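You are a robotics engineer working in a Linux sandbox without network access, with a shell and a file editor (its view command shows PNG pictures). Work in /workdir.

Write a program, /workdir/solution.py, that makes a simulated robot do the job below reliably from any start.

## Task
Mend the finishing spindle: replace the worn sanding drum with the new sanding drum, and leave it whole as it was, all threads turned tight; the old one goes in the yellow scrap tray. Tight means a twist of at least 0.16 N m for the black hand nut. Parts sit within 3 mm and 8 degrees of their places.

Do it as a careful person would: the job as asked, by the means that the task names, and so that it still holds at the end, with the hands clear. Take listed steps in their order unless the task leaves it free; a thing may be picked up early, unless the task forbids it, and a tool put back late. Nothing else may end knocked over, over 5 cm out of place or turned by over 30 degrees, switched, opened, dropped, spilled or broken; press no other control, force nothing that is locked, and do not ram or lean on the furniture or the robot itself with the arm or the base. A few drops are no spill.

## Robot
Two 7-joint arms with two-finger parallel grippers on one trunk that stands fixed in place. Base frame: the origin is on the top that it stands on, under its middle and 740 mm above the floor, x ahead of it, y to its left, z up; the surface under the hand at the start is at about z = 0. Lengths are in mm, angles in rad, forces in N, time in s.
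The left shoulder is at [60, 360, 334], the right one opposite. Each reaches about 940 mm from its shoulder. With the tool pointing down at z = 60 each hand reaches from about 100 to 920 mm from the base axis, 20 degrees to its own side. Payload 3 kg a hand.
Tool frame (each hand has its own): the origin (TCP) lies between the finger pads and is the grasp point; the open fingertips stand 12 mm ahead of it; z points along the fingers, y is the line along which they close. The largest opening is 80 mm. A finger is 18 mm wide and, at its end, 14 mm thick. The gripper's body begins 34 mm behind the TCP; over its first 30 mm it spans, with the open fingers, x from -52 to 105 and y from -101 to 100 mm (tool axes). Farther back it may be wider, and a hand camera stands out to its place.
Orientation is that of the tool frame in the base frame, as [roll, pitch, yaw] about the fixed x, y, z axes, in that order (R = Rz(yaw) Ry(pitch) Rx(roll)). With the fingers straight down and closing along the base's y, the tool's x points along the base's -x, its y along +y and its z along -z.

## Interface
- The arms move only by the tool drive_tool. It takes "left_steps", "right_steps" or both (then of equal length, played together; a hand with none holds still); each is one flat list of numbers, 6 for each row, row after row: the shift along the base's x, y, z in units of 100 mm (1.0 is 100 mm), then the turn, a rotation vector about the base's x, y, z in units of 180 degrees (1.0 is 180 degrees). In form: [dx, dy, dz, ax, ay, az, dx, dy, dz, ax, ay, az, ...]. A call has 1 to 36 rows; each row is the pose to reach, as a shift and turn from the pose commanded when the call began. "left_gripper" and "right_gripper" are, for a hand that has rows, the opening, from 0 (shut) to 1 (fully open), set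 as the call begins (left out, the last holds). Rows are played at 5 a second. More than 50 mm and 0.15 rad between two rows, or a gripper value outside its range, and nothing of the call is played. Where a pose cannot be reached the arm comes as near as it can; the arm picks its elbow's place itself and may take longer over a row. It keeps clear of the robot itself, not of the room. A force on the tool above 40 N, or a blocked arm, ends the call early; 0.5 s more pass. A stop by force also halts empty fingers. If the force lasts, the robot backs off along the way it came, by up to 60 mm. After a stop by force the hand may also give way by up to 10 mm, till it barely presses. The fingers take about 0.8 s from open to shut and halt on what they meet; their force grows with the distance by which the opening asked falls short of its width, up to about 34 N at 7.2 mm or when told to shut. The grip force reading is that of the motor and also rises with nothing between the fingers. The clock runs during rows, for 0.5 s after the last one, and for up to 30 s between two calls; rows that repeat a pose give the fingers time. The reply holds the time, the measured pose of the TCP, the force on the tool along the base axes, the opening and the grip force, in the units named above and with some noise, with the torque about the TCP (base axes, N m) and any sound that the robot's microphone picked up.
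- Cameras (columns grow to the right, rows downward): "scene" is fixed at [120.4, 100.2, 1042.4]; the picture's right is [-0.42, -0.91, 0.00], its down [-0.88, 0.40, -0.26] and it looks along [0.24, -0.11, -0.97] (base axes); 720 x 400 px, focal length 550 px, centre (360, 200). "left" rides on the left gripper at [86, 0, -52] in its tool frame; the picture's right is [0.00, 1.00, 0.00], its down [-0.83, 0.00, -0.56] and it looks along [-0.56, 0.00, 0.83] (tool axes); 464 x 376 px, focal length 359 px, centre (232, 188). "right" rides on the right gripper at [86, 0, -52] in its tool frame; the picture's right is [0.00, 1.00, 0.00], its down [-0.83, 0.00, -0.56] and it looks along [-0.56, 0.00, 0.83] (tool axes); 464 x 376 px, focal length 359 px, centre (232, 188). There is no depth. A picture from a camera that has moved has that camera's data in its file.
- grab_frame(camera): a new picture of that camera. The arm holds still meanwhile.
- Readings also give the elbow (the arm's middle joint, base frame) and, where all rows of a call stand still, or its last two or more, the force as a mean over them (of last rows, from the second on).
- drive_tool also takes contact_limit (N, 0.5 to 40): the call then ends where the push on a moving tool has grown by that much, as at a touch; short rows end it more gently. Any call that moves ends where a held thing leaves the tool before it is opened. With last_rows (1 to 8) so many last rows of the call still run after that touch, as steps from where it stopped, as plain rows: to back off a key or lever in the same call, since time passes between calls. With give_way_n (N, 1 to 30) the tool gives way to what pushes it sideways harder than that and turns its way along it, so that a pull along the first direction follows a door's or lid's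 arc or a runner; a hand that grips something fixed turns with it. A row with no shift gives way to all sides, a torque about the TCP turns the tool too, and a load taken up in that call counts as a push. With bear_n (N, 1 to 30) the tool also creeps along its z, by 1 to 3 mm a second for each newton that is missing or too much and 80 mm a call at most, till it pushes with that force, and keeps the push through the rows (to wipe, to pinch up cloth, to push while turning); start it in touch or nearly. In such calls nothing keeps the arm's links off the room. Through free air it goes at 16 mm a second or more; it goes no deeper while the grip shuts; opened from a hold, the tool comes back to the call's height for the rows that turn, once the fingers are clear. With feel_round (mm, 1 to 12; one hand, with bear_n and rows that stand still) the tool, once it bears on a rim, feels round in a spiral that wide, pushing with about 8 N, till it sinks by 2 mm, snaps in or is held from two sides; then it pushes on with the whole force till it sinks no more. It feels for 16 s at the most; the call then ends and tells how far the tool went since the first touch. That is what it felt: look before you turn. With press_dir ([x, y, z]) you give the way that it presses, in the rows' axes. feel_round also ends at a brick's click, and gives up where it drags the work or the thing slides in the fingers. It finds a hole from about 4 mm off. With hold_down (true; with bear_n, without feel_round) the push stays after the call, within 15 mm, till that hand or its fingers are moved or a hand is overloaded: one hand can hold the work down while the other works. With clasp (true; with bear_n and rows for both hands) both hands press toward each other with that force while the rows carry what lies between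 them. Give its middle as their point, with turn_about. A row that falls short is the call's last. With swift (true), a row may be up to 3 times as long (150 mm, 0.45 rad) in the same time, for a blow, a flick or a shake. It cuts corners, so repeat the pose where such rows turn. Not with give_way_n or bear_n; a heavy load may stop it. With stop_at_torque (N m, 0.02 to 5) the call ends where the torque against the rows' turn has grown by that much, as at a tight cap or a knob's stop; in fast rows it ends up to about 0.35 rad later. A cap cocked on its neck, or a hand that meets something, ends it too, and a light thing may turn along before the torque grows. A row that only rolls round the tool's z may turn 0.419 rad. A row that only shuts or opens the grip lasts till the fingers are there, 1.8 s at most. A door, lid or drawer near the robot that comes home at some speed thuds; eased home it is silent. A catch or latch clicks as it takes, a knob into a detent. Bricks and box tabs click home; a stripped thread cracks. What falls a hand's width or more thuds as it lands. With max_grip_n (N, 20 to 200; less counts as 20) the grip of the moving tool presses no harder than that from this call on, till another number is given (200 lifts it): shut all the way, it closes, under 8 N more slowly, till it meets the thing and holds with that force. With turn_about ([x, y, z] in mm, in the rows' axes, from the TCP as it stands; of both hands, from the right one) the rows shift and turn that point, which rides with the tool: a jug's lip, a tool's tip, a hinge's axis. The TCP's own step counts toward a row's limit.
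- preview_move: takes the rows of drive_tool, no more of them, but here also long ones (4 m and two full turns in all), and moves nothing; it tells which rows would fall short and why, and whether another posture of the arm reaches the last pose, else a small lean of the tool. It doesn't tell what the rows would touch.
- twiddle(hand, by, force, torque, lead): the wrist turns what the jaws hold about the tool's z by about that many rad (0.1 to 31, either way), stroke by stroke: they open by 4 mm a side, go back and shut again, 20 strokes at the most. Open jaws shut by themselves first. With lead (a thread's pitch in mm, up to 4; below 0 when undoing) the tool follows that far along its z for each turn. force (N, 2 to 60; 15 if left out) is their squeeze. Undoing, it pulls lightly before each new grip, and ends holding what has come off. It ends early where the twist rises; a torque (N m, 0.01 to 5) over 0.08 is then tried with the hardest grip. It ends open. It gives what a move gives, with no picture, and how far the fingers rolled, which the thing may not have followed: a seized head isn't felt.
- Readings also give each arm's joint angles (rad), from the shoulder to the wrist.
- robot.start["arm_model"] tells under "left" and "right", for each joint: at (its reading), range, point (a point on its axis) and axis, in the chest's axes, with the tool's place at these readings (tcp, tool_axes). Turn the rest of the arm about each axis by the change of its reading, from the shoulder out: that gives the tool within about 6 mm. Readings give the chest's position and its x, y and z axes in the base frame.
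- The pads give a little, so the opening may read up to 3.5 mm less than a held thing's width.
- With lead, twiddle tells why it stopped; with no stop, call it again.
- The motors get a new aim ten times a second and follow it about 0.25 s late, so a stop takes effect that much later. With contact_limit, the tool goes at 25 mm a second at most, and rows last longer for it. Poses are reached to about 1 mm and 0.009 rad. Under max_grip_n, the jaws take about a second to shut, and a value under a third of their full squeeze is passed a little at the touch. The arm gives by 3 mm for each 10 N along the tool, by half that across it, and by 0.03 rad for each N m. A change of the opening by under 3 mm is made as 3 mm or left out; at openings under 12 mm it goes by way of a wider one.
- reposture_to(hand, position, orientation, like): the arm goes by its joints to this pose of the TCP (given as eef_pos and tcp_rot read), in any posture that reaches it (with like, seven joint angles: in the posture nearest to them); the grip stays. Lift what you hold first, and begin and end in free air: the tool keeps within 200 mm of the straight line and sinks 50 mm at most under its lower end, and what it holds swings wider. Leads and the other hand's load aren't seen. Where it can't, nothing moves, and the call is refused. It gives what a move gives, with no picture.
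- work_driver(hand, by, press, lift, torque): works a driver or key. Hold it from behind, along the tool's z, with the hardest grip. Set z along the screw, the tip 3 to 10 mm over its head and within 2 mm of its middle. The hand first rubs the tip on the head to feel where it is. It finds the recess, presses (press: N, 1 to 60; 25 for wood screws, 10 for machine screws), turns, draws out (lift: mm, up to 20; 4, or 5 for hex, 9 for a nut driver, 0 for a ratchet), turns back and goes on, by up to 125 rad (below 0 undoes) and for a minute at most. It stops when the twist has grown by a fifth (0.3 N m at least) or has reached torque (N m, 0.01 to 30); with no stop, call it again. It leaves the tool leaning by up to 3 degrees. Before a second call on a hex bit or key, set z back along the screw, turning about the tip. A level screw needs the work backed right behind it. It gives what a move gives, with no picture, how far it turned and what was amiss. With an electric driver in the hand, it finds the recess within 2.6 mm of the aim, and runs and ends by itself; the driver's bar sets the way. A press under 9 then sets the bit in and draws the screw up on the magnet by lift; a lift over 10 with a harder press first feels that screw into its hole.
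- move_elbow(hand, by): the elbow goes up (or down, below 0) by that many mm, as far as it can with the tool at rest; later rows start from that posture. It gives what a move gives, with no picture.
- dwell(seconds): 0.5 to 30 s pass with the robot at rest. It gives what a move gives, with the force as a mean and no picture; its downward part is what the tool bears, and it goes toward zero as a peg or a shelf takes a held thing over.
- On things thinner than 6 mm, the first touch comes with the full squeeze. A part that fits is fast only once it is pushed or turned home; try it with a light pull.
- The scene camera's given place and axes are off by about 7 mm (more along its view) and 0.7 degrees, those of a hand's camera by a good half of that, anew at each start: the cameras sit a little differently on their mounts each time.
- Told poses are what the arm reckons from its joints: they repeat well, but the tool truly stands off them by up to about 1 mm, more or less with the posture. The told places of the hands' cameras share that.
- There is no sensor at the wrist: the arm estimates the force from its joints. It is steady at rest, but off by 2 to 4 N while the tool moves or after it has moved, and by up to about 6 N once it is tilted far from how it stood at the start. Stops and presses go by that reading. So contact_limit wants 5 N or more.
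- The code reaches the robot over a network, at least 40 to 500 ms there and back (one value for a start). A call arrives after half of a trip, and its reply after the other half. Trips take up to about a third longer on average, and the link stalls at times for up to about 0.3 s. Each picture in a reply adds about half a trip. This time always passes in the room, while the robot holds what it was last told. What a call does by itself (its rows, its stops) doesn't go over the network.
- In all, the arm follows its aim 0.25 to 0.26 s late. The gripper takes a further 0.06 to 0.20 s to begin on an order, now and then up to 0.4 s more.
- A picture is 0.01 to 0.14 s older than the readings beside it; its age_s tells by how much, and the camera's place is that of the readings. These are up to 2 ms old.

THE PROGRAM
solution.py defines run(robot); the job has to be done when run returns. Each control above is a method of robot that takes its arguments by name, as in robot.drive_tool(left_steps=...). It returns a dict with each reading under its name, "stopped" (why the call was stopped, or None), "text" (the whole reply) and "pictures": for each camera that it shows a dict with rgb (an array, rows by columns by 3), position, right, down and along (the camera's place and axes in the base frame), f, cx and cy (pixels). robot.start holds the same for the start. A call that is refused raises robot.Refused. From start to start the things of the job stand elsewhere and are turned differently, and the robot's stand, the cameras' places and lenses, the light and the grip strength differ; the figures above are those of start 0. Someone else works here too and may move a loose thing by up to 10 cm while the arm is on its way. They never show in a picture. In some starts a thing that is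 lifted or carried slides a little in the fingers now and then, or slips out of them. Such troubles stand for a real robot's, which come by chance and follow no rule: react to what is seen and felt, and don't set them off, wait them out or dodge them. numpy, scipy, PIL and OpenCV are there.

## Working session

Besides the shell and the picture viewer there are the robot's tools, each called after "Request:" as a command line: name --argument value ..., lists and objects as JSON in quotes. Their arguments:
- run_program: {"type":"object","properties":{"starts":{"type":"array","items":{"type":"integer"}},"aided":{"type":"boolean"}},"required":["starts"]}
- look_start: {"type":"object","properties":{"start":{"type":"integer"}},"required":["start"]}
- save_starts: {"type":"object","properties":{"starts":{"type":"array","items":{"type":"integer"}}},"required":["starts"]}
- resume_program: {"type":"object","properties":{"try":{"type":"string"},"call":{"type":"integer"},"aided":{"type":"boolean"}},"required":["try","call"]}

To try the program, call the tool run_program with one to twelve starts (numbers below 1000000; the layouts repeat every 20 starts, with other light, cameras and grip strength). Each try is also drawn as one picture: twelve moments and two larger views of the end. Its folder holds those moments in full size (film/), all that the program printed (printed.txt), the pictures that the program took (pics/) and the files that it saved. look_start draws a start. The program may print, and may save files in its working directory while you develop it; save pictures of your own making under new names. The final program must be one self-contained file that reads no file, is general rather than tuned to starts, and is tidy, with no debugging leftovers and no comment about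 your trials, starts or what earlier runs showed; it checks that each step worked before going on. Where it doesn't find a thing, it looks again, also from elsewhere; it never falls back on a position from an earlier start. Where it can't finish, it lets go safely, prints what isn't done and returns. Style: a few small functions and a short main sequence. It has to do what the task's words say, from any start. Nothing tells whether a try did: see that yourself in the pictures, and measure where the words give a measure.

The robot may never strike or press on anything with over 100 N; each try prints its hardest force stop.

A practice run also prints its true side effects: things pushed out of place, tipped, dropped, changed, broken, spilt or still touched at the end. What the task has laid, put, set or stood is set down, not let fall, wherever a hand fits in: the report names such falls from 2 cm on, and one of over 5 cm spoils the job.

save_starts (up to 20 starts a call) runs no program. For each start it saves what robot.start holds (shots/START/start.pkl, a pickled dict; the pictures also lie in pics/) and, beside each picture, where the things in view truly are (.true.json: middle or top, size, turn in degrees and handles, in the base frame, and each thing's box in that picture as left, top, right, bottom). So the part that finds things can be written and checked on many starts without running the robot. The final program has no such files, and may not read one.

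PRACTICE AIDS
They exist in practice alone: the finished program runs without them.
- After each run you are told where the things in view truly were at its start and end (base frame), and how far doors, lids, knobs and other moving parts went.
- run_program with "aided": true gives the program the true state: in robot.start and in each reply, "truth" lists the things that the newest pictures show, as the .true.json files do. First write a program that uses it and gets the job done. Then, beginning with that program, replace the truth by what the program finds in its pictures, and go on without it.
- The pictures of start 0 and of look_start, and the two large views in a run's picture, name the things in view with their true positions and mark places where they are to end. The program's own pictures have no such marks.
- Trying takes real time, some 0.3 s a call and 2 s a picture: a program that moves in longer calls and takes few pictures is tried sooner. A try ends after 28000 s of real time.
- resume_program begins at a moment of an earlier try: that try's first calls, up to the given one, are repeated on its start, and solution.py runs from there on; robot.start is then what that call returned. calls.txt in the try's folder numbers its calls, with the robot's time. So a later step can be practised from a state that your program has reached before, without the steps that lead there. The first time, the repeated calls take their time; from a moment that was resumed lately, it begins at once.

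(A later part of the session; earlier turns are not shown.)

```bash
cd /workdir && grep -E "SEE|CAL" runs/028_start14/log.txt | cut -c1-200
```

```text
  CAL [1.3 2.9 3.6]
  SEE #3 search spindle stand like 1.00 at [271.5  10.9  12. ] err [1.5 0.9] true ([270.0, 10.0, 77.0], 0)
  SEE #4 search scrap tray like 1.00 at [ 274.9 -164.6   12. ] err [1.9 0.4] true ([273.0, -165.0, 25.0], 0)
  SEE #5 search new drum like 1.00 at [ 147.5 -177.    12. ] err [0.5 2. ] true ([147.0, -179.0, 29.0], 0)
  SEE #6 near hand nut like 0.99 at [269.5  10.  131. ] err [-0.5  0. ] true ([270.0, 10.0, 141.0], 0)
  SEE #7 near hand nut like 1.00 at [382.9 224.8  12. ] err [ 0.9 -0.2] true ([382.0, 225.0, 22.0], 0)
  SEE #8 near flange like 1.00 at [269.7  10.3 122. ] err [-0.3  0.3] true ([270.0, 10.0, 126.0], 0)
  SEE #9 near flange like 0.97 at [381.1 145.4  12. ] err [-0.9  0.4] true ([382.0, 145.0, 16.0], 0)
  CAL [-3.1 -0.5  0.2]
  SEE #13 near brush wheel like 0.87 at [269.9  10.5  86. ] err [-0.1  0.5] true ([270.0, 10.0, 104.0], 0)
  SEE #14 near brush wheel like 1.00 at [151.7 170.   12. ] err [-1.3  1. ] true ([153.0, 169.0, 30.0], 0)
  SEE #15 near spacer like 1.00 at [269.5  10.7  72. ] err [-0.5  0.7] true ([270.0, 10.0, 79.0], 0)
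  SEE #16 near spacer like 1.00 at [314.6 116.2  12. ] err [-0.4  0.2] true ([315.0, 116.0, 19.0], 0)
  SEE #17 near worn drum like 0.74 at [269.5  11.   38. ] err [-0.5  1. ] true ([270.0, 10.0, 55.0], 0)
  SEE #18 near worn drum like 1.00 at [314.9 190.7  12. ] err [-0.1  0.7] true ([315.0, 190.0, 29.0], 0)
  SEE #19 near worn drum like 0.99 at [314.  190.5  12. ] err [-1.   0.5] true ([315.0, 190.0, 29.0], 0)
  SEE #20 near scrap tray like 0.96 at [ 274.1 -165.8   12. ] err [ 1.1 -0.8] true ([273.0, -165.0, 25.0], 0)
  SEE #21 near worn drum like 1.00 at [ 273.9 -166.3   16. ] err [-1.1 -0.3] true ([275.0, -166.0, 33.0], 0)
  SEE #22 near scrap tray like 1.00 at [ 271.8 -165.6   12. ] err [-1.2 -0.6] true ([273.0, -165.0, 25.0], 0)
  SEE #23 near new drum like 1.00 at [ 146.  -178.9   12. ] err [-1.   0.1] true ([147.0, -179.0, 29.0], 0)
  SEE #24 near new drum like 1.00 at [313.6 190.4  12. ] err [-1.4  0.4] true ([315.0, 190.0, 29.0], 0)
  SEE #25 near shaft's tip like 1.00 at [269.4  10.3 141. ] err [-0.6  0.3] true ([270.0, 10.0, 77.0], 0)
  SEE #26 near new drum like 1.00 at [314.3 190.8  12. ] err [-0.7  0.8] true ([315.0, 190.0, 29.0], 0)
  SEE #27 near new drum like 0.78 at [269.2  10.6  38. ] err [-0.8  0.6] true ([270.0, 10.0, 55.0], 0)
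  SEE #28 near new drum like 0.77 at [269.3  10.6  38. ] err [-0.7  0.6] true ([270.0, 10.0, 55.0], 0)
  SEE #29 near spacer like 1.00 at [314.7 116.2  12. ] err [-0.3  0.2] true ([315.0, 116.0, 19.0], 0)
  SEE #30 near spacer like 0.97 at [269.7  10.1  72. ] err [-0.3  1.1] true ([270.0, 9.0, 79.0], 0)
  SEE #31 near spacer like 0.72 at [270.4  10.   72. ] err [0.4 1. ] true ([270.0, 9.0, 79.0], 0)
  SEE #32 near brush wheel like 1.00 at [151.7 170.1  12. ] err [-1.3  1.1] true ([153.0, 169.0, 30.0], 0)
  SEE #33 near brush wheel like 0.90 at [270.   10.4  86. ] err [0.  0.4] true ([270.0, 10.0, 104.0], 0)
  SEE #34 near brush wheel like 0.87 at [270.2  10.   86. ] err [ 0.2 -0. ] true ([270.0, 10.0, 104.0], 0)
  SEE #35 near flange like 0.98 at [381.  145.6  12. ] err [-1.   0.6] true ([382.0, 145.0, 16.0], 0)
  SEE #36 near flange like 1.00 at [270.   10.4 122. ] err [-1.   0.4] true ([271.0, 10.0, 126.0], 0)
  SEE #37 near flange like 1.00 at [270.2  10.4 122. ] err [-0.8  0.4] true ([271.0, 10.0, 126.0], 0)
  SEE #38 near hand nut like 1.00 at [382.3 224.8  12. ] err [ 0.3 -0.2] true ([382.0, 225.0, 22.0], 0)
  SEE #39 near hand nut like 0.97 at [269.8  10.3 131. ] err [-0.2  0.3] true ([270.0, 10.0, 141.0], 0)
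  SEE #40 near scrap tray like 1.00 at [ 268.6 -163.8   12. ] err [ 0.6 -0.8] true ([268.0, -163.0, 25.0], 0)
  SEE #41 near worn drum like 1.00 at [ 273.5 -166.6   16. ] err [-1.5  0.4] true ([275.0, -167.0, 33.0], 0)
```

View /workdir/runs/028_start14/film.png

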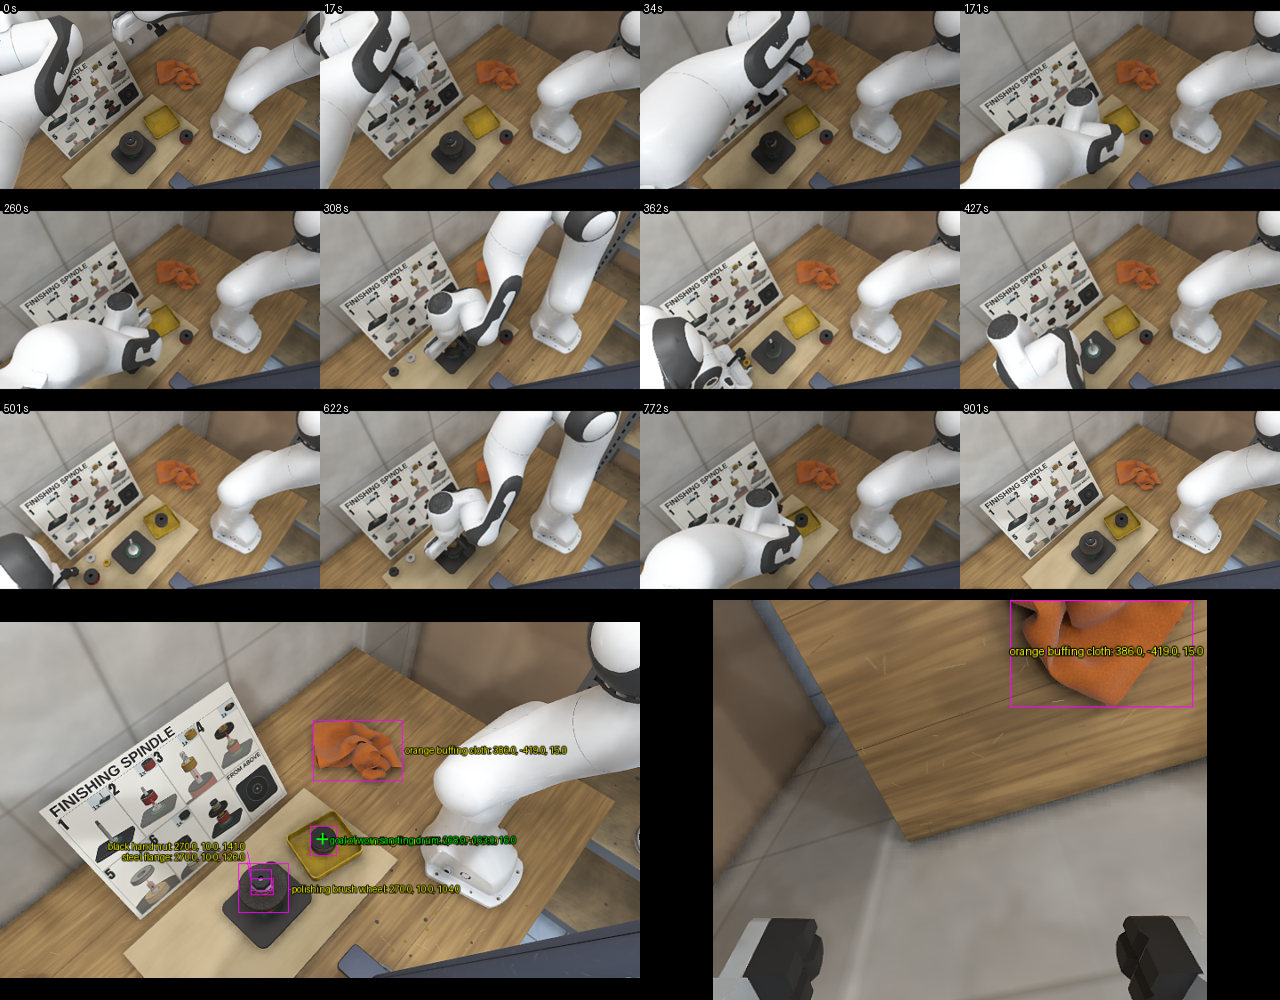

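```bash
cd /workdir && awk '/SEE #22/,/SEE #24/' runs/028_start14/log.txt | cut -c1-220; echo; sed -n 28,50p runs/028_start15/log.txt | cut -c1-260; echo; sed -n 275,322p runs/028_start15/log.txt | cut -c1-260
```

```text
  SEE #22 near scrap tray like 1.00 at [ 271.8 -165.6   12. ] err [-1.2 -0.6] true ([273.0, -165.0, 25.0], 0)
156 t=451.9 left drive p=[252.2, -166.2, 192.2] w=75.3 gf=0.0 F=[0.0, 2.2, 0.9] q=[ 0.3  0.4  1.   2.1 -0.5  0.8  1.5] el=[201 251 608]  
157 t=453.1 left drive p=[252.3, -165.9, 200.2] w=75.3 gf=0.1 F=[0.1, 1.9, 0.3] q=[ 0.2  0.4  1.   2.1 -0.4  0.8  1.5] el=[197 254 611]  
158 t=455.2 left drive p=[147.5, -176.6, 200.2] w=75.3 gf=0.2 F=[0.1, -0.4, 0.6] q=[ 0.4  0.3  1.   2.2 -0.4  0.8  1.9] el=[163 241 620]  
159 t=457.0 left drive p=[147.4, -176.7, 91.2] w=75.3 gf=0.1 F=[0.2, -0.3, -0.5] q=[ 0.8  0.5  0.6  2.2 -0.5  0.6  1.9] el=[178 182 581]  
160 t=458.3 left drive p=[148.2, -177.7, 92.5] w=75.3 gf=0.0 F=[0.3, 0.5, 0.2] q=[ 0.8  0.5  0.6  2.2 -0.5  0.6  1.9] el=[172 181 583]  
  SEE #23 near new drum like 1.00 at [ 146.  -178.9   12. ] err [-1.   0.1] true ([147.0, -179.0, 29.0], 0)
162 t=460.1 left drive p=[146.2, -178.4, 92.2] w=75.3 gf=0.2 F=[-0.5, 0.9, 1.6] q=[ 0.8  0.5  0.6  2.2 -0.5  0.6  1.9] el=[171 180 583]  
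163 t=461.4 left drive p=[145.4, -179.3, 92.0] w=75.3 gf=0.1 F=[-0.2, 1.4, 0.0] q=[ 0.8  0.5  0.6  2.2 -0.5  0.6  1.9] el=[171 179 582]  
164 t=464.5 left drive p=[145.6, -178.7, 41.6] w=75.3 gf=0.1 F=[-0.6, -0.3, 0.7] q=[ 1.1  0.6  0.3  2.2 -0.4  0.4  1.9] el=[152 145 562] lim 
165 t=465.8 left drive p=[146.3, -179.5, 42.7] w=75.3 gf=0.1 F=[-0.6, 1.4, -0.9] q=[ 1.1  0.6  0.3  2.2 -0.4  0.5  1.9] el=[152 146 562] lim 
166 t=467.8 left drive p=[146.4, -179.2, 42.2] w=51.6 gf=32.7 F=[-0.4, 2.0, 0.6] q=[ 1.   0.6  0.3  2.2 -0.4  0.4  1.9] el=[153 146 562]  
167 t=471.7 left drive p=[146.2, -178.8, 200.1] w=51.6 gf=32.3 F=[0.4, -0.2, -1.3] q=[ 0.9  0.2  0.5  2.2 -0.1  0.8  1.7] el=[108 231 630]  
168 t=475.2 left drive p=[313.7, 191.2, 200.0] w=51.6 gf=32.9 F=[0.4, 1.0, -1.3] q=[ 0.6 -0.5  0.   3.   0.   0.7  0.6] el=[-21 408 647]  
169 t=477.0 left drive p=[315.2, 191.2, 66.9] w=51.6 gf=32.9 F=[-0.1, 0.8, 1.4] q=[ 0.5  0.   0.   3.  -0.   0.1  0.6] el=[139 309 647]  
170 t=478.3 left drive p=[314.6, 190.4, 66.8] w=51.6 gf=32.9 F=[-0.1, 1.6, -0.8] q=[0.5 0.  0.1 3.  0.1 0.1 0.5] el=[139 308 647]  
171 t=480.8 left drive p=[314.3, 190.2, 42.1] w=51.6 gf=32.9 F=[-0.5, 2.0, -0.1] q=[0.5 0.2 0.  3.  0.  0.  0.6] el=[171 288 632] lim 
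172 t=482.3 left drive p=[314.3, 190.2, 42.0] w=66.6 gf=0.2 F=[0.3, 1.3, -0.2] q=[0.5 0.2 0.  3.  0.  0.  0.6] el=[172 288 632]  
173 t=483.9 left drive p=[314.8, 191.0, 91.9] w=66.6 gf=0.0 F=[0.1, 1.5, 1.3] q=[ 0.6 -0.1  0.   3.   0.   0.2  0.6] el=[104 330 656]  
  SEE #24 near new drum like 1.00 at [313.6 190.4  12. ] err [-1.4  0.4] true ([315.0, 190.0, 29.0], 0)

30 t=50.0 left drive p=[320.4, 159.2, 150.3] w=56.0 gf=0.0 F=[-1.4, 0.0, 1.6] q=[ 0.1 -0.3  0.7  2.9  0.4  0.5  0.4] el=[ 13 315 654] lim 
31 t=51.8 left drive p=[320.3, 159.7, 150.2] w=37.1 gf=26.8 F=[-0.9, 1.7, 1.7] q=[ 0.1 -0.3  0.7  2.9  0.4  0.5  0.4] el=[ 12 315 654]  
32 t=115.6 left twidd p=[320.3, 159.6, 153.4] w=56.7 gf=0.0 F=[-1.7, -0.3, 0.8] q=[-0.  -0.4  0.8  2.9  0.5  0.6  2.1] el=[ -3 300 649]  ['fingers rolled: -14.312', 'strokes: 6']
33 t=178.5 left twidd p=[320.3, 160.0, 156.6] w=53.9 gf=0.0 F=[-1.1, 0.2, -0.3] q=[ 0.1 -0.4  0.7  2.9  0.5  0.6  2.1] el=[ -2 310 651]  ['fingers rolled: -12.566', 'strokes: 5']
34 t=240.3 left twidd p=[320.7, 158.9, 164.0] w=34.6 gf=20.1 F=[-1.5, -1.1, -0.5] q=[-0.1 -0.5  0.9  2.9  0.6  0.6  2. ] el=[-31 290 640]  ['fingers rolled: -12.566', 'strokes: 5', 'stopped: it has come off its thread and is still held']
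35 t=242.3 left drive p=[319.6, 159.2, 201.0] w=34.6 gf=26.9 F=[-2.1, -1.9, -0.6] q=[-0.1 -0.7  0.9  2.9  0.7  0.8  1.9] el=[-89 275 612]  
36 t=246.2 left drive p=[432.8, 375.2, 199.2] w=34.6 gf=26.5 F=[-1.4, -1.1, -0.6] q=[-0.3 -0.3  0.2  2.8  0.1  0.7 -0.1] el=[ 47 337 660]  
37 t=248.3 left drive p=[432.7, 374.7, 55.6] w=18.2 gf=0.0 F=[-2.0, -0.8, -0.2] q=[-0.2  0.2  0.2  2.8 -0.2  0.2  0.1] el=[201 382 628]  ['stopped in row 6 (left hand): the held thing left the tool; the commanded pose is now the measured one']
PRINT hand nut: it slipped out of the fingers; trying again
38 t=250.1 left drive p=[432.6, 374.5, 55.5] w=55.6 gf=0.1 F=[-2.4, -0.4, 0.3] q=[-0.2  0.2  0.2  2.8 -0.2  0.2  0.1] el=[201 382 628]  
39 t=252.2 left drive p=[432.0, 374.5, 200.4] w=55.6 gf=0.2 F=[-1.8, -1.6, 0.1] q=[-0.3 -0.3  0.2  2.8  0.1  0.7 -0.1] el=[ 45 336 659]  
40 t=253.6 left drive p=[432.2, 374.5, 200.1] w=59.8 gf=0.0 F=[-1.8, -1.6, 0.1] q=[-0.3 -0.3  0.2  2.8  0.1  0.7 -0.1] el=[ 45 336 659]  
41 t=256.1 left drive p=[320.4, 160.5, 199.7] w=59.8 gf=0.0 F=[-1.9, 0.3, 0.6] q=[ 0.2 -0.5  0.6  2.9  0.4  0.7  0.4] el=[-43 332 643]  
42 t=257.5 left drive p=[321.1, 159.7, 185.7] w=59.8 gf=0.0 F=[-1.6, -1.4, 0.1] q=[ 0.2 -0.5  0.6  2.9  0.4  0.7  0.4] el=[-27 329 647]  
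43 t=258.9 left drive p=[321.1, 159.6, 185.8] w=59.8 gf=0.0 F=[-1.6, -1.6, -0.3] q=[ 0.2 -0.5  0.6  2.9  0.4  0.7  0.4] el=[-29 328 647]  
  SEE #7 near flange like 1.00 at [320.7 159.9 122. ] err [ 0.7 -0.1] true ([320.0, 160.0, 126.0], 0)
45 t=260.9 left drive p=[320.1, 160.4, 185.8] w=59.8 gf=0.1 F=[-0.8, -1.5, -0.6] q=[ 0.2 -0.5  0.6  2.9  0.4  0.7  0.4] el=[-28 328 647]  
46 t=262.3 left drive p=[321.2, 159.5, 184.9] w=59.8 gf=0.0 F=[-0.1, -0.9, 0.9] q=[ 0.2 -0.5  0.6  2.9  0.4  0.7  0.4] el=[-25 328 648]  
47 t=265.4 left drive p=[320.6, 159.7, 135.6] w=59.8 gf=0.1 F=[-1.1, 0.2, 0.5] q=[ 0.1 -0.3  0.6  2.9  0.4  0.4  0.4] el=[ 34 313 656] lim 
48 t=267.2 left drive p=[320.5, 159.7, 135.6] w=39.2 gf=29.7 F=[-1.1, 0.2, 0.6] q=[ 0.1 -0.3  0.6  2.9  0.4  0.4  0.4] el=[ 34 313 656]  
49 t=269.5 left drive p=[319.8, 159.8, 200.6] w=39.2 gf=29.8 F=[-1.5, -0.3, -1.5] q=[ 0.2 -0.5  0.6  2.9  0.4  0.7  0.4] el=[-45 331 642]  
50 t=271.9 left drive p=[433.2, 294.9, 199.4] w=39.2 gf=29.9 F=[-1.4, -0.7, -1.7] q=[-0.2 -0.3  0.4  2.8  0.2  0.7  0.1] el=[ 45 329 659]  
51 t=274.1 left drive p=[432.2, 294.9, 50.2] w=39.2 gf=30.0 F=[-1.0, -0.3, 0.7] q=[-0.2  0.2  0.3  2.8 -0.3  0.2  0.4] el=[212 364 623]  

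278 t=710.1 left drive p=[433.3, 373.8, 81.1] w=56.0 gf=0.1 F=[-1.6, -0.7, -0.1] q=[-0.5  0.1  0.4  2.8 -0.2  0.3  0.1] el=[172 381 640]  
279 t=711.4 left drive p=[432.5, 374.3, 81.1] w=56.0 gf=0.1 F=[-2.1, -1.3, -1.0] q=[-0.5  0.1  0.4  2.8 -0.2  0.3  0.1] el=[171 381 640]  
  SEE #37 near hand nut like 1.00 at [433.4 375.2  12. ] err [1.4 0.2] true ([432.0, 375.0, 22.0], 0)
281 t=713.7 left drive p=[433.1, 375.1, 80.9] w=56.0 gf=0.0 F=[-1.5, -1.8, 0.6] q=[-0.5  0.1  0.4  2.8 -0.1  0.2  0.1] el=[171 381 640]  
282 t=717.0 left drive p=[433.6, 375.6, 30.7] w=56.0 gf=0.1 F=[-1.6, -0.3, 1.2] q=[-0.3  0.3  0.1  2.7 -0.4  0.1  0.3] el=[228 397 612] lim 
283 t=718.3 left drive p=[433.6, 375.6, 30.7] w=56.0 gf=0.1 F=[-1.8, -0.3, 1.1] q=[-0.3  0.3  0.1  2.7 -0.4  0.1  0.3] el=[228 397 612] lim 
284 t=720.1 left drive p=[433.6, 375.5, 30.8] w=34.6 gf=31.4 F=[-1.4, 0.8, 0.4] q=[-0.3  0.3  0.2  2.7 -0.4  0.1  0.3] el=[228 398 612]  
285 t=723.5 left drive p=[433.3, 374.8, 173.5] w=17.8 gf=0.2 F=[-1.5, -0.2, -0.9] q=[-0.5 -0.2  0.5  2.8  0.2  0.6 -0.2] el=[ 72 322 658]  ['heard: thud', 'stopped in row 13 (left hand): the held thing left the tool; the commanded pose is now the measured one'
PRINT hand nut: it slipped out of the fingers; trying again
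286 t=725.2 left drive p=[433.0, 374.9, 173.5] w=56.3 gf=0.0 F=[-1.5, -0.1, -1.2] q=[-0.5 -0.2  0.5  2.8  0.2  0.6 -0.2] el=[ 71 322 658]  
287 t=726.6 left drive p=[433.0, 375.1, 200.1] w=56.3 gf=0.0 F=[-3.1, -2.3, -0.2] q=[-0.5 -0.3  0.5  2.8  0.2  0.7 -0.2] el=[ 47 312 657]  
288 t=727.8 left drive p=[433.0, 375.1, 199.9] w=56.3 gf=0.0 F=[-3.1, -2.3, -0.3] q=[-0.5 -0.3  0.5  2.8  0.2  0.7 -0.2] el=[ 47 312 657]  
289 t=730.4 left drive p=[321.0, 159.8, 199.9] w=56.3 gf=0.0 F=[-0.5, -0.6, 0.0] q=[-0.  -0.6  0.8  2.9  0.6  0.8  0.2] el=[-65 301 630]  
290 t=731.8 left drive p=[321.8, 159.7, 186.0] w=56.3 gf=0.0 F=[-1.3, -1.1, 2.9] q=[-0.  -0.5  0.8  2.9  0.6  0.7  0.2] el=[-49 298 635]  
291 t=733.1 left drive p=[321.7, 159.8, 184.9] w=56.3 gf=0.0 F=[-0.1, -1.2, 2.2] q=[-0.  -0.5  0.8  2.9  0.6  0.7  0.2] el=[-48 298 636]  
  SEE #38 near flange like 1.00 at [321.3 159.9 122. ] err [ 0.3 -0.1] true ([321.0, 160.0, 126.0], 0)
293 t=734.9 left drive p=[321.7, 159.8, 184.9] w=56.3 gf=0.1 F=[0.0, -1.1, 2.1] q=[-0.  -0.5  0.8  2.9  0.6  0.7  0.2] el=[-49 298 636]  
294 t=736.3 left drive p=[321.4, 160.4, 200.5] w=56.3 gf=0.1 F=[-0.1, -0.9, -0.6] q=[-0.  -0.6  0.8  2.9  0.6  0.8  0.2] el=[-64 302 630]  
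295 t=738.9 left drive p=[433.6, 374.4, 199.9] w=56.3 gf=0.1 F=[-2.1, -2.0, -1.1] q=[-0.5 -0.3  0.5  2.8  0.2  0.7 -0.2] el=[ 48 313 657]  
296 t=740.9 left drive p=[433.6, 375.2, 80.3] w=56.3 gf=0.0 F=[-1.9, -0.2, 0.5] q=[-0.5  0.1  0.4  2.8 -0.2  0.3  0.1] el=[172 385 640]  
297 t=742.2 left drive p=[433.0, 374.5, 81.6] w=56.3 gf=0.1 F=[-0.3, -0.4, 0.6] q=[-0.5  0.1  0.5  2.8 -0.2  0.3  0.1] el=[171 384 640]  
  SEE #39 near hand nut like 1.00 at [433.5 376.6  12. ] err [1.5 0.6] true ([432.0, 376.0, 22.0], 0)
299 t=744.4 left drive p=[433.6, 376.8, 81.3] w=56.3 gf=0.0 F=[-1.7, -0.7, -0.2] q=[-0.5  0.1  0.5  2.8 -0.2  0.2  0.1] el=[171 385 640]  
300 t=747.6 left drive p=[433.3, 376.2, 30.4] w=56.3 gf=0.0 F=[0.0, 0.2, 0.1] q=[-0.4  0.3  0.2  2.7 -0.6  0.1  0.4] el=[228 406 610] lim 
301 t=749.0 left drive p=[433.2, 376.5, 31.5] w=56.3 gf=0.1 F=[-0.6, -0.7, -1.3] q=[-0.4  0.3  0.2  2.7 -0.6  0.1  0.4] el=[227 408 611] lim 
302 t=750.8 left drive p=[433.6, 376.9, 31.2] w=34.6 gf=30.2 F=[0.1, -1.9, 0.3] q=[-0.4  0.3  0.2  2.7 -0.6  0.1  0.4] el=[227 408 610]  
303 t=754.9 left drive p=[432.9, 376.4, 200.1] w=34.6 gf=30.3 F=[-1.5, -0.3, -0.9] q=[-0.6 -0.4  0.6  2.8  0.3  0.7 -0.3] el=[ 47 300 655]  
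304 t=757.5 left drive p=[321.7, 160.9, 200.4] w=34.6 gf=29.2 F=[-1.4, 0.3, 0.0] q=[-0.1 -0.6  0.9  2.9  0.7  0.8  0.2] el=[-75 285 622]  
305 t=758.9 left drive p=[321.4, 159.1, 199.8] w=34.6 gf=29.6 F=[-0.7, -0.2, -0.2] q=[-0.1 -0.6  0.9  2.9  0.7  0.8  0.2] el=[-74 285 622]  
306 t=762.0 left drive p=[321.4, 159.9, 163.2] w=34.6 gf=30.0 F=[-1.2, -0.4, 0.7] q=[-0.1 -0.5  0.9  2.9  0.7  0.7  0.2] el=[-34 280 636] lim 
307 t=763.4 left drive p=[321.5, 159.9, 163.2] w=34.6 gf=29.3 F=[-1.2, -0.7, 0.9] q=[-0.1 -0.5  0.9  2.9  0.7  0.7  0.2] el=[-34 280 637] lim 
308 t=831.4 left twidd p=[320.3, 159.7, 158.3] w=53.5 gf=0.0 F=[-1.0, -0.3, 0.9] q=[ 1.2 -0.4 -0.7  2.9 -0.4  0.5 -3.4] el=[ 87 430 652]  ['fingers rolled: 20.001', 'strokes: 7']
309 t=896.7 left twidd p=[320.7, 159.8, 154.5] w=53.5 gf=0.1 F=[-1.3, -0.4, 0.7] q=[ 1.3 -0.4 -0.8  2.9 -0.5  0.6 -3.7] el=[104 443 647]  ['fingers rolled: 16.057', 'strokes: 6']
310 t=922.7 left twidd p=[320.3, 160.2, 153.5] w=53.9 gf=0.1 F=[-0.8, -0.6, 0.5] q=[ 0.9 -0.3 -0.3  2.9 -0.2  0.5 -1.6] el=[ 68 391 659]  ['fingers rolled: 1.763', 'strokes: 3', 'stopped: the twist at the wrist rose to the torque asked for']
311 t=924.5 left drive p=[320.3, 160.2, 153.5] w=56.7 gf=0.1 F=[-0.8, -0.5, 0.4] q=[ 0.9 -0.3 -0.3  2.9 -0.2  0.5 -1.6] el=[ 68 391 659]  
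312 t=926.1 left drive p=[319.9, 160.2, 199.9] w=56.7 gf=0.1 F=[-2.0, 0.4, -1.3] q=[ 0.9 -0.5 -0.3  2.9 -0.2  0.7 -1.6] el=[ 34 430 652]  
313 t=930.8 left drive p=[321.7, 160.0, 200.0] w=56.7 gf=0.1 F=[-2.4, -1.8, 0.7] q=[ 0.5 -0.5  0.2  2.9  0.2  0.7  0.5] el=[ -8 374 653]  
  SEE #40 near hand nut like 0.98 at [320.7 160.  131. ] err [0.7 0. ] true ([320.0, 160.0, 141.0], 0)
315 t=933.2 left drive p=[321.7, 160.0, 199.9] w=79.8 gf=0.0 F=[-2.4, -1.9, 0.6] q=[ 0.5 -0.5  0.2  2.9  0.2  0.7  0.5] el=[ -8 375 653]  
316 t=935.5 left drive p=[354.6, -16.4, 200.2] w=79.8 gf=0.1 F=[-1.8, -0.2, 0.3] q=[ 0.5 -0.   0.4  2.5 -0.   0.7  0.9] el=[110 296 650]  
317 t=937.0 left drive p=[355.3, -15.3, 191.8] w=79.8 gf=0.1 F=[-2.2, -1.2, 0.9] q=[ 0.5  0.   0.4  2.5 -0.   0.7  0.9] el=[115 293 649]  
318 t=938.4 left drive p=[355.3, -16.5, 192.3] w=79.8 gf=0.1 F=[-0.9, -0.8, 0.3] q=[ 0.5  0.   0.4  2.5 -0.   0.7  0.9] el=[116 293 649]  
  SEE #41 near scrap tray like 1.00 at [377.1 -15.9  12. ] err [ 2.1 -0.9] true ([375.0, -15.0, 25.0], 0)
320 t=941.0 left drive p=[355.2, -16.4, 199.7] w=79.8 gf=0.1 F=[-0.9, -0.7, -0.4] q=[ 0.5 -0.   0.4  2.5 -0.   0.7  0.9] el=[110 295 650]  
321 t=942.4 left drive p=[377.2, -15.4, 200.4] w=79.8 gf=0.1 F=[-1.6, 0.3, -0.1] q=[ 0.5  0.   0.4  2.4 -0.   0.7  0.9] el=[123 292 647]  
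322 t=944.1 left drive p=[377.5, -15.8, 95.8] w=79.8 gf=0.0 F=[-0.7, -0.2, 0.3] q=[ 0.5  0.3  0.3  2.4 -0.2  0.5  1. ] el=[193 256 613]  
  SEE #42 near worn drum like 1.00 at [377.2 -15.6  16. ] err [-0.8  0.4] true ([378.0, -16.0, 33.0], 0)
PRINT The new drum is fitted, the nut is tight and the worn drum is in the scrap tray.
```

Request:
run_program --starts '[2,10,4,12,5,7]' --aided true

```text
start 2: the program ran to its end; ended at 840 s after 335 calls; force stops 0; side effects: none; picture: runs/029_start2/film.png
truly, at the start (base frame, mm): new sanding drum middle [222.0, -72.0, 27.0], turned 106.0 degrees; polishing brush wheel middle [370.0, 110.0, 104.0], turned -90.0 degrees; steel flange middle [370.0, 110.0, 126.0], turned -90.0 degrees; black hand nut middle [370.0, 110.0, 141.0], turned -90.0 degrees; worn sanding drum middle [370.0, 110.0, 55.0], turned -90.0 degrees; scrap tray top [425.0, -65.0, 16.0], turned -90.0 degrees; spindle leaflet middle [634.0, 56.0, 133.0], turned -92.0 degrees; yellow scrap tray middle [425.0, -65.0, 25.0], turned -90.0 degrees; spindle stand middle [370.0, 110.0, 77.0], turned -90.0 degrees; blue work t-shirt middle [482.0, 593.0, 44.0], its own corners (two of the hem, then the upper outer ends) [[388.0, 585.0, 4.0], [492.0, 612.0, 2.0], [401.0, 464.0, 12.0], [413.0, 652.0, 1.0]], the middle of its top edge [592.0, 561.0, 4.0], 12% lying open; spindle board middle [370.0, 110.0, 6.0], turned -90.0 degrees; orange buffing cloth middle [486.0, -319.0, 15.0], its own corners [[435.0, -299.0, 1.0], [372.0, -352.0, 12.0], [586.0, -287.0, 1.0], [544.0, -218.0, 1.0]], 30% lying open
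truly, at the end (base frame, mm): new sanding drum middle [370.0, 110.0, 55.0], turned 105.0 degrees; polishing brush wheel middle [370.0, 111.0, 104.0], turned -95.0 degrees; steel flange middle [370.0, 110.0, 126.0], turned -90.0 degrees; black hand nut middle [370.0, 110.0, 141.0], turned -91.0 degrees; worn sanding drum middle [428.0, -66.0, 33.0], turned -85.0 degrees; scrap tray top [425.0, -65.0, 16.0], turned -90.0 degrees; orange buffing cloth middle [486.0, -319.0, 15.0], its own corners [[435.0, -299.0, 1.0], [372.0, -352.0, 12.0], [586.0, -287.0, 1.0], [544.0, -218.0, 1.0]], 30% lying open
worn drum: it slipped out of the fingers; trying again
The new drum is fitted, the nut is tight and the worn drum is in the scrap tray.

start 10: the program ran to its end; ended at 802 s after 321 calls; force stops 0; side effects: none; picture: runs/029_start10/film.png
truly, at the start (base frame, mm): new sanding drum middle [216.0, -122.0, 25.0], turned -139.0 degrees; brass spacer middle [370.0, 60.0, 79.0], turned -90.0 degrees; polishing brush wheel middle [370.0, 60.0, 104.0], turned -90.0 degrees; steel flange middle [370.0, 60.0, 126.0], turned -90.0 degrees; black hand nut middle [370.0, 60.0, 141.0], turned -90.0 degrees; worn sanding drum middle [370.0, 60.0, 55.0], turned -90.0 degrees; scrap tray top [425.0, -115.0, 16.0], turned -90.0 degrees; spindle leaflet middle [637.0, 44.0, 133.0], turned -92.0 degrees; yellow scrap tray middle [425.0, -115.0, 25.0], turned -90.0 degrees; orange buffing cloth middle [486.0, -369.0, 15.0], its own corners [[435.0, -349.0, 1.0], [372.0, -402.0, 12.0], [586.0, -337.0, 1.0], [544.0, -268.0, 1.0]], 30% lying open; spindle stand middle [370.0, 60.0, 77.0], turned -90.0 degrees; spindle board middle [370.0, 60.0, 6.0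], turned -90.0 degrees; blue work t-shirt middle [482.0, 543.0, 44.0], its own corners (two of the hem, then the upper outer ends) [[388.0, 535.0, 4.0], [492.0, 562.0, 2.0], [401.0, 414.0, 12.0], [413.0, 602.0, 1.0]], the middle of its top edge [592.0, 511.0, 4.0], 12% lying open
truly, at the end (base frame, mm): new sanding drum middle [370.0, 60.0, 55.0], turned -140.0 degrees; brass spacer middle [370.0, 60.0, 79.0], turned -76.0 degrees; polishing brush wheel middle [370.0, 60.0, 104.0], turned -91.0 degrees; steel flange middle [370.0, 60.0, 126.0], turned -90.0 degrees; black hand nut middle [370.0, 60.0, 141.0], turned -93.0 degrees; worn sanding drum middle [428.0, -116.0, 33.0], turned -89.0 degrees; scrap tray top [425.0, -115.0, 16.0], turned -90.0 degrees; blue work t-shirt middle [482.0, 543.0, 44.0], its own corners (two of the hem, then the upper outer ends) [[388.0, 535.0, 4.0], [492.0, 562.0, 2.0], [401.0, 414.0, 12.0], [413.0, 602.0, 1.0]], the middle of its top edge [592.0, 511.0, 4.0], 12% lying open; orange buffing cloth middle [486.0, -369.0, 15.0], its own corners [[435.0, -349.0, 1.0], [372.0, -402.0, 12.0], [586.0, -337.0, 1.0], [544.0, -268.0, 1.0]], 30% lying open
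The new drum is fitted, the nut is tight and the worn drum is in the scrap tray.

start 4: the program ran to its end; ended at 402 s after 146 calls; force stops 0; side effects: none; picture: runs/029_start4/film.png
truly, at the start (base frame, mm): new sanding drum middle [205.0, -120.0, 29.0], turned 142.0 degrees; polishing brush wheel middle [270.0, 10.0, 104.0], turned -90.0 degrees; steel flange middle [270.0, 10.0, 126.0], turned -90.0 degrees; black hand nut middle [270.0, 10.0, 141.0], turned -90.0 degrees; scrap tray top [325.0, -165.0, 16.0], turned -90.0 degrees; spindle leaflet middle [539.0, -6.0, 133.0], turned -90.0 degrees; yellow scrap tray middle [325.0, -165.0, 25.0], turned -90.0 degrees; orange buffing cloth middle [386.0, -419.0, 15.0], its own corners [[335.0, -399.0, 1.0], [272.0, -452.0, 12.0], [486.0, -387.0, 1.0], [444.0, -318.0, 1.0]], 30% lying open; spindle stand middle [270.0, 10.0, 77.0], turned -90.0 degrees; spindle board middle [270.0, 10.0, 6.0], turned -90.0 degrees
truly, at the end (base frame, mm): new sanding drum middle [205.0, -120.0, 29.0], turned 142.0 degrees; brass spacer middle [315.0, 115.0, 19.0], turned -87.0 degrees; polishing brush wheel middle [153.0, 170.0, 30.0], turned -90.0 degrees; steel flange middle [382.0, 146.0, 16.0], turned -90.0 degrees; black hand nut middle [382.0, 226.0, 22.0], turned -91.0 degrees; worn sanding drum middle [256.0, 226.0, 29.0], turned -93.0 degrees; scrap tray top [325.0, -165.0, 16.0], turned -90.0 degrees; blue work t-shirt middle [382.0, 493.0, 44.0], its own corners (two of the hem, then the upper outer ends) [[288.0, 485.0, 4.0], [392.0, 512.0, 2.0], [301.0, 364.0, 12.0], [313.0, 552.0, 1.0]], the middle of its top edge [492.0, 461.0, 4.0], 12% lying open; orange buffing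 cloth middle [386.0, -419.0, 15.0], its own corners [[335.0, -399.0, 1.0], [272.0, -452.0, 12.0], [486.0, -387.0, 1.0], [444.0, -318.0, 1.0]], 30% lying open
The spindle is not mended: the left hand cannot reach [260. 227.  92.]. Not on the spindle: new drum, spacer, brush wheel, flange, hand nut.

start 12: the program ran to its end; ended at 792 s after 318 calls; force stops 0; side effects: none; picture: runs/029_start12/film.png
truly, at the start (base frame, mm): new sanding drum middle [155.0, -170.0, 29.0], turned 162.0 degrees; polishing brush wheel middle [270.0, 10.0, 104.0], turned -90.0 degrees; steel flange middle [270.0, 10.0, 126.0], turned -90.0 degrees; black hand nut middle [270.0, 10.0, 141.0], turned -90.0 degrees; scrap tray top [325.0, -165.0, 16.0], turned -90.0 degrees; spindle leaflet middle [532.0, 66.0, 133.0], turned -88.0 degrees; yellow scrap tray middle [325.0, -165.0, 25.0], turned -90.0 degrees; spindle stand middle [270.0, 10.0, 77.0], turned -90.0 degrees; orange buffing cloth middle [386.0, -419.0, 15.0], its own corners [[335.0, -399.0, 1.0], [272.0, -452.0, 12.0], [486.0, -387.0, 1.0], [444.0, -318.0, 1.0]], 30% lying open; spindle board middle [270.0, 10.0, 6.0], turned -90.0 degrees
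truly, at the end (base frame, mm): polishing brush wheel middle [270.0, 11.0, 104.0], turned -89.0 degrees; steel flange middle [270.0, 11.0, 126.0], turned -90.0 degrees; black hand nut middle [270.0, 11.0, 141.0], turned -91.0 degrees; worn sanding drum middle [329.0, -166.0, 33.0], turned -89.0 degrees; scrap tray top [325.0, -165.0, 16.0], turned -90.0 degrees; blue work t-shirt middle [382.0, 493.0, 44.0], its own corners (two of the hem, then the upper outer ends) [[288.0, 485.0, 4.0], [392.0, 512.0, 2.0], [301.0, 364.0, 12.0], [313.0, 552.0, 1.0]], the middle of its top edge [492.0, 461.0, 4.0], 12% lying open; orange buffing cloth middle [386.0, -419.0, 15.0], its own corners [[335.0, -399.0, 1.0], [272.0, -452.0, 12.0], [486.0, -387.0, 1.0], [444.0, -318.0, 1.0]], 30% lying open
The new drum is fitted, the nut is tight and the worn drum is in the scrap tray.

start 5: the program ran to its end; ended at 926 s after 326 calls; force stops 1, the hardest at 40 N; side effects: none; picture: runs/029_start5/film.png
truly, at the start (base frame, mm): new sanding drum middle [235.0, -125.0, 29.0], turned -90.0 degrees; polishing brush wheel middle [320.0, 10.0, 104.0], turned -90.0 degrees; steel flange middle [320.0, 10.0, 126.0], turned -90.0 degrees; black hand nut middle [320.0, 10.0, 141.0], turned -90.0 degrees; scrap tray top [375.0, -165.0, 16.0], turned -90.0 degrees; spindle leaflet middle [583.0, 12.0, 133.0], turned -88.0 degrees; orange buffing cloth middle [436.0, -419.0, 15.0], its own corners [[385.0, -399.0, 1.0], [322.0, -452.0, 12.0], [536.0, -387.0, 1.0], [494.0, -318.0, 1.0]], 30% lying open; yellow scrap tray middle [375.0, -165.0, 25.0], turned -90.0 degrees; blue work t-shirt middle [432.0, 493.0, 44.0], its own corners (two of the hem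, then the upper outer ends) [[338.0, 485.0, 4.0], [443.0, 511.0, 2.0], [351.0, 364.0, 12.0], [363.0, 552.0, 1.0]], the middle of its top edge [542.0, 461.0, 4.0], 12% lying open; spindle stand middle [320.0, 10.0, 77.0], turned -90.0 degrees
truly, at the end (base frame, mm): polishing brush wheel middle [321.0, 11.0, 104.0], turned -90.0 degrees; steel flange middle [321.0, 11.0, 126.0], turned -90.0 degrees; black hand nut middle [320.0, 10.0, 141.0], turned -91.0 degrees; worn sanding drum middle [378.0, -164.0, 33.0], turned -89.0 degrees; scrap tray top [375.0, -165.0, 16.0], turned -90.0 degrees; blue work t-shirt middle [432.0, 493.0, 44.0], its own corners (two of the hem, then the upper outer ends) [[338.0, 485.0, 4.0], [443.0, 511.0, 2.0], [351.0, 364.0, 12.0], [363.0, 552.0, 1.0]], the middle of its top edge [542.0, 461.0, 4.0], 12% lying open; orange buffing cloth middle [436.0, -419.0, 15.0], its own corners [[385.0, -399.0, 1.0], [322.0, -452.0, 12.0], [536.0, -387.0, 1.0], [494.0, -318.0, 1.0]], 30% lying open
The new drum is fitted, the nut is tight and the worn drum is in the scrap tray.

start 7: the program ran to its end; ended at 942 s after 319 calls; force stops 0; side effects: none; picture: runs/029_start7/film.png
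truly, at the start (base frame, mm): new sanding drum middle [246.0, -122.0, 29.0], turned -86.0 degrees; polishing brush wheel middle [370.0, 60.0, 104.0], turned -90.0 degrees; steel flange middle [370.0, 60.0, 126.0], turned -90.0 degrees; black hand nut middle [370.0, 60.0, 141.0], turned -90.0 degrees; scrap tray top [425.0, -115.0, 16.0], turned -90.0 degrees; spindle leaflet middle [634.0, 72.0, 133.0], turned -88.0 degrees; yellow scrap tray middle [425.0, -115.0, 25.0], turned -90.0 degrees; orange buffing cloth middle [486.0, -369.0, 15.0], its own corners [[435.0, -349.0, 1.0], [372.0, -402.0, 12.0], [586.0, -337.0, 1.0], [544.0, -268.0, 1.0]], 30% lying open; blue work t-shirt middle [482.0, 543.0, 44.0], its own corners (two of the hem, then the upper outer ends) [[388.0, 535.0, 4.0], [492.0, 562.0, 2.0], [401.0, 414.0, 12.0], [413.0, 602.0, 1.0]], the middle of its top edge [592.0, 511.0, 4.0], 12% lying open; spindle stand middle [370.0, 60.0, 77.0], turned -90.0 degrees; spindle board middle [370.0, 60.0, 6.0], turned -90.0 degrees
truly, at the end (base frame, mm): polishing brush wheel middle [369.0, 60.0, 104.0], turned -92.0 degrees; steel flange middle [369.0, 60.0, 126.0], turned -95.0 degrees; black hand nut middle [370.0, 60.0, 141.0], turned -115.0 degrees; worn sanding drum middle [425.0, -114.0, 33.0], turned -89.0 degrees; scrap tray top [425.0, -115.0, 16.0], turned -90.0 degrees; blue work t-shirt middle [482.0, 543.0, 44.0], its own corners (two of the hem, then the upper outer ends) [[388.0, 535.0, 4.0], [492.0, 562.0, 2.0], [401.0, 414.0, 12.0], [413.0, 602.0, 1.0]], the middle of its top edge [592.0, 511.0, 4.0], 12% lying open; orange buffing cloth middle [486.0, -369.0, 15.0], its own corners [[435.0, -349.0, 1.0], [372.0, -402.0, 12.0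], [586.0, -337.0, 1.0], [544.0, -268.0, 1.0]], 30% lying open
The new drum is fitted, the nut is tight and the worn drum is in the scrap tray.
```

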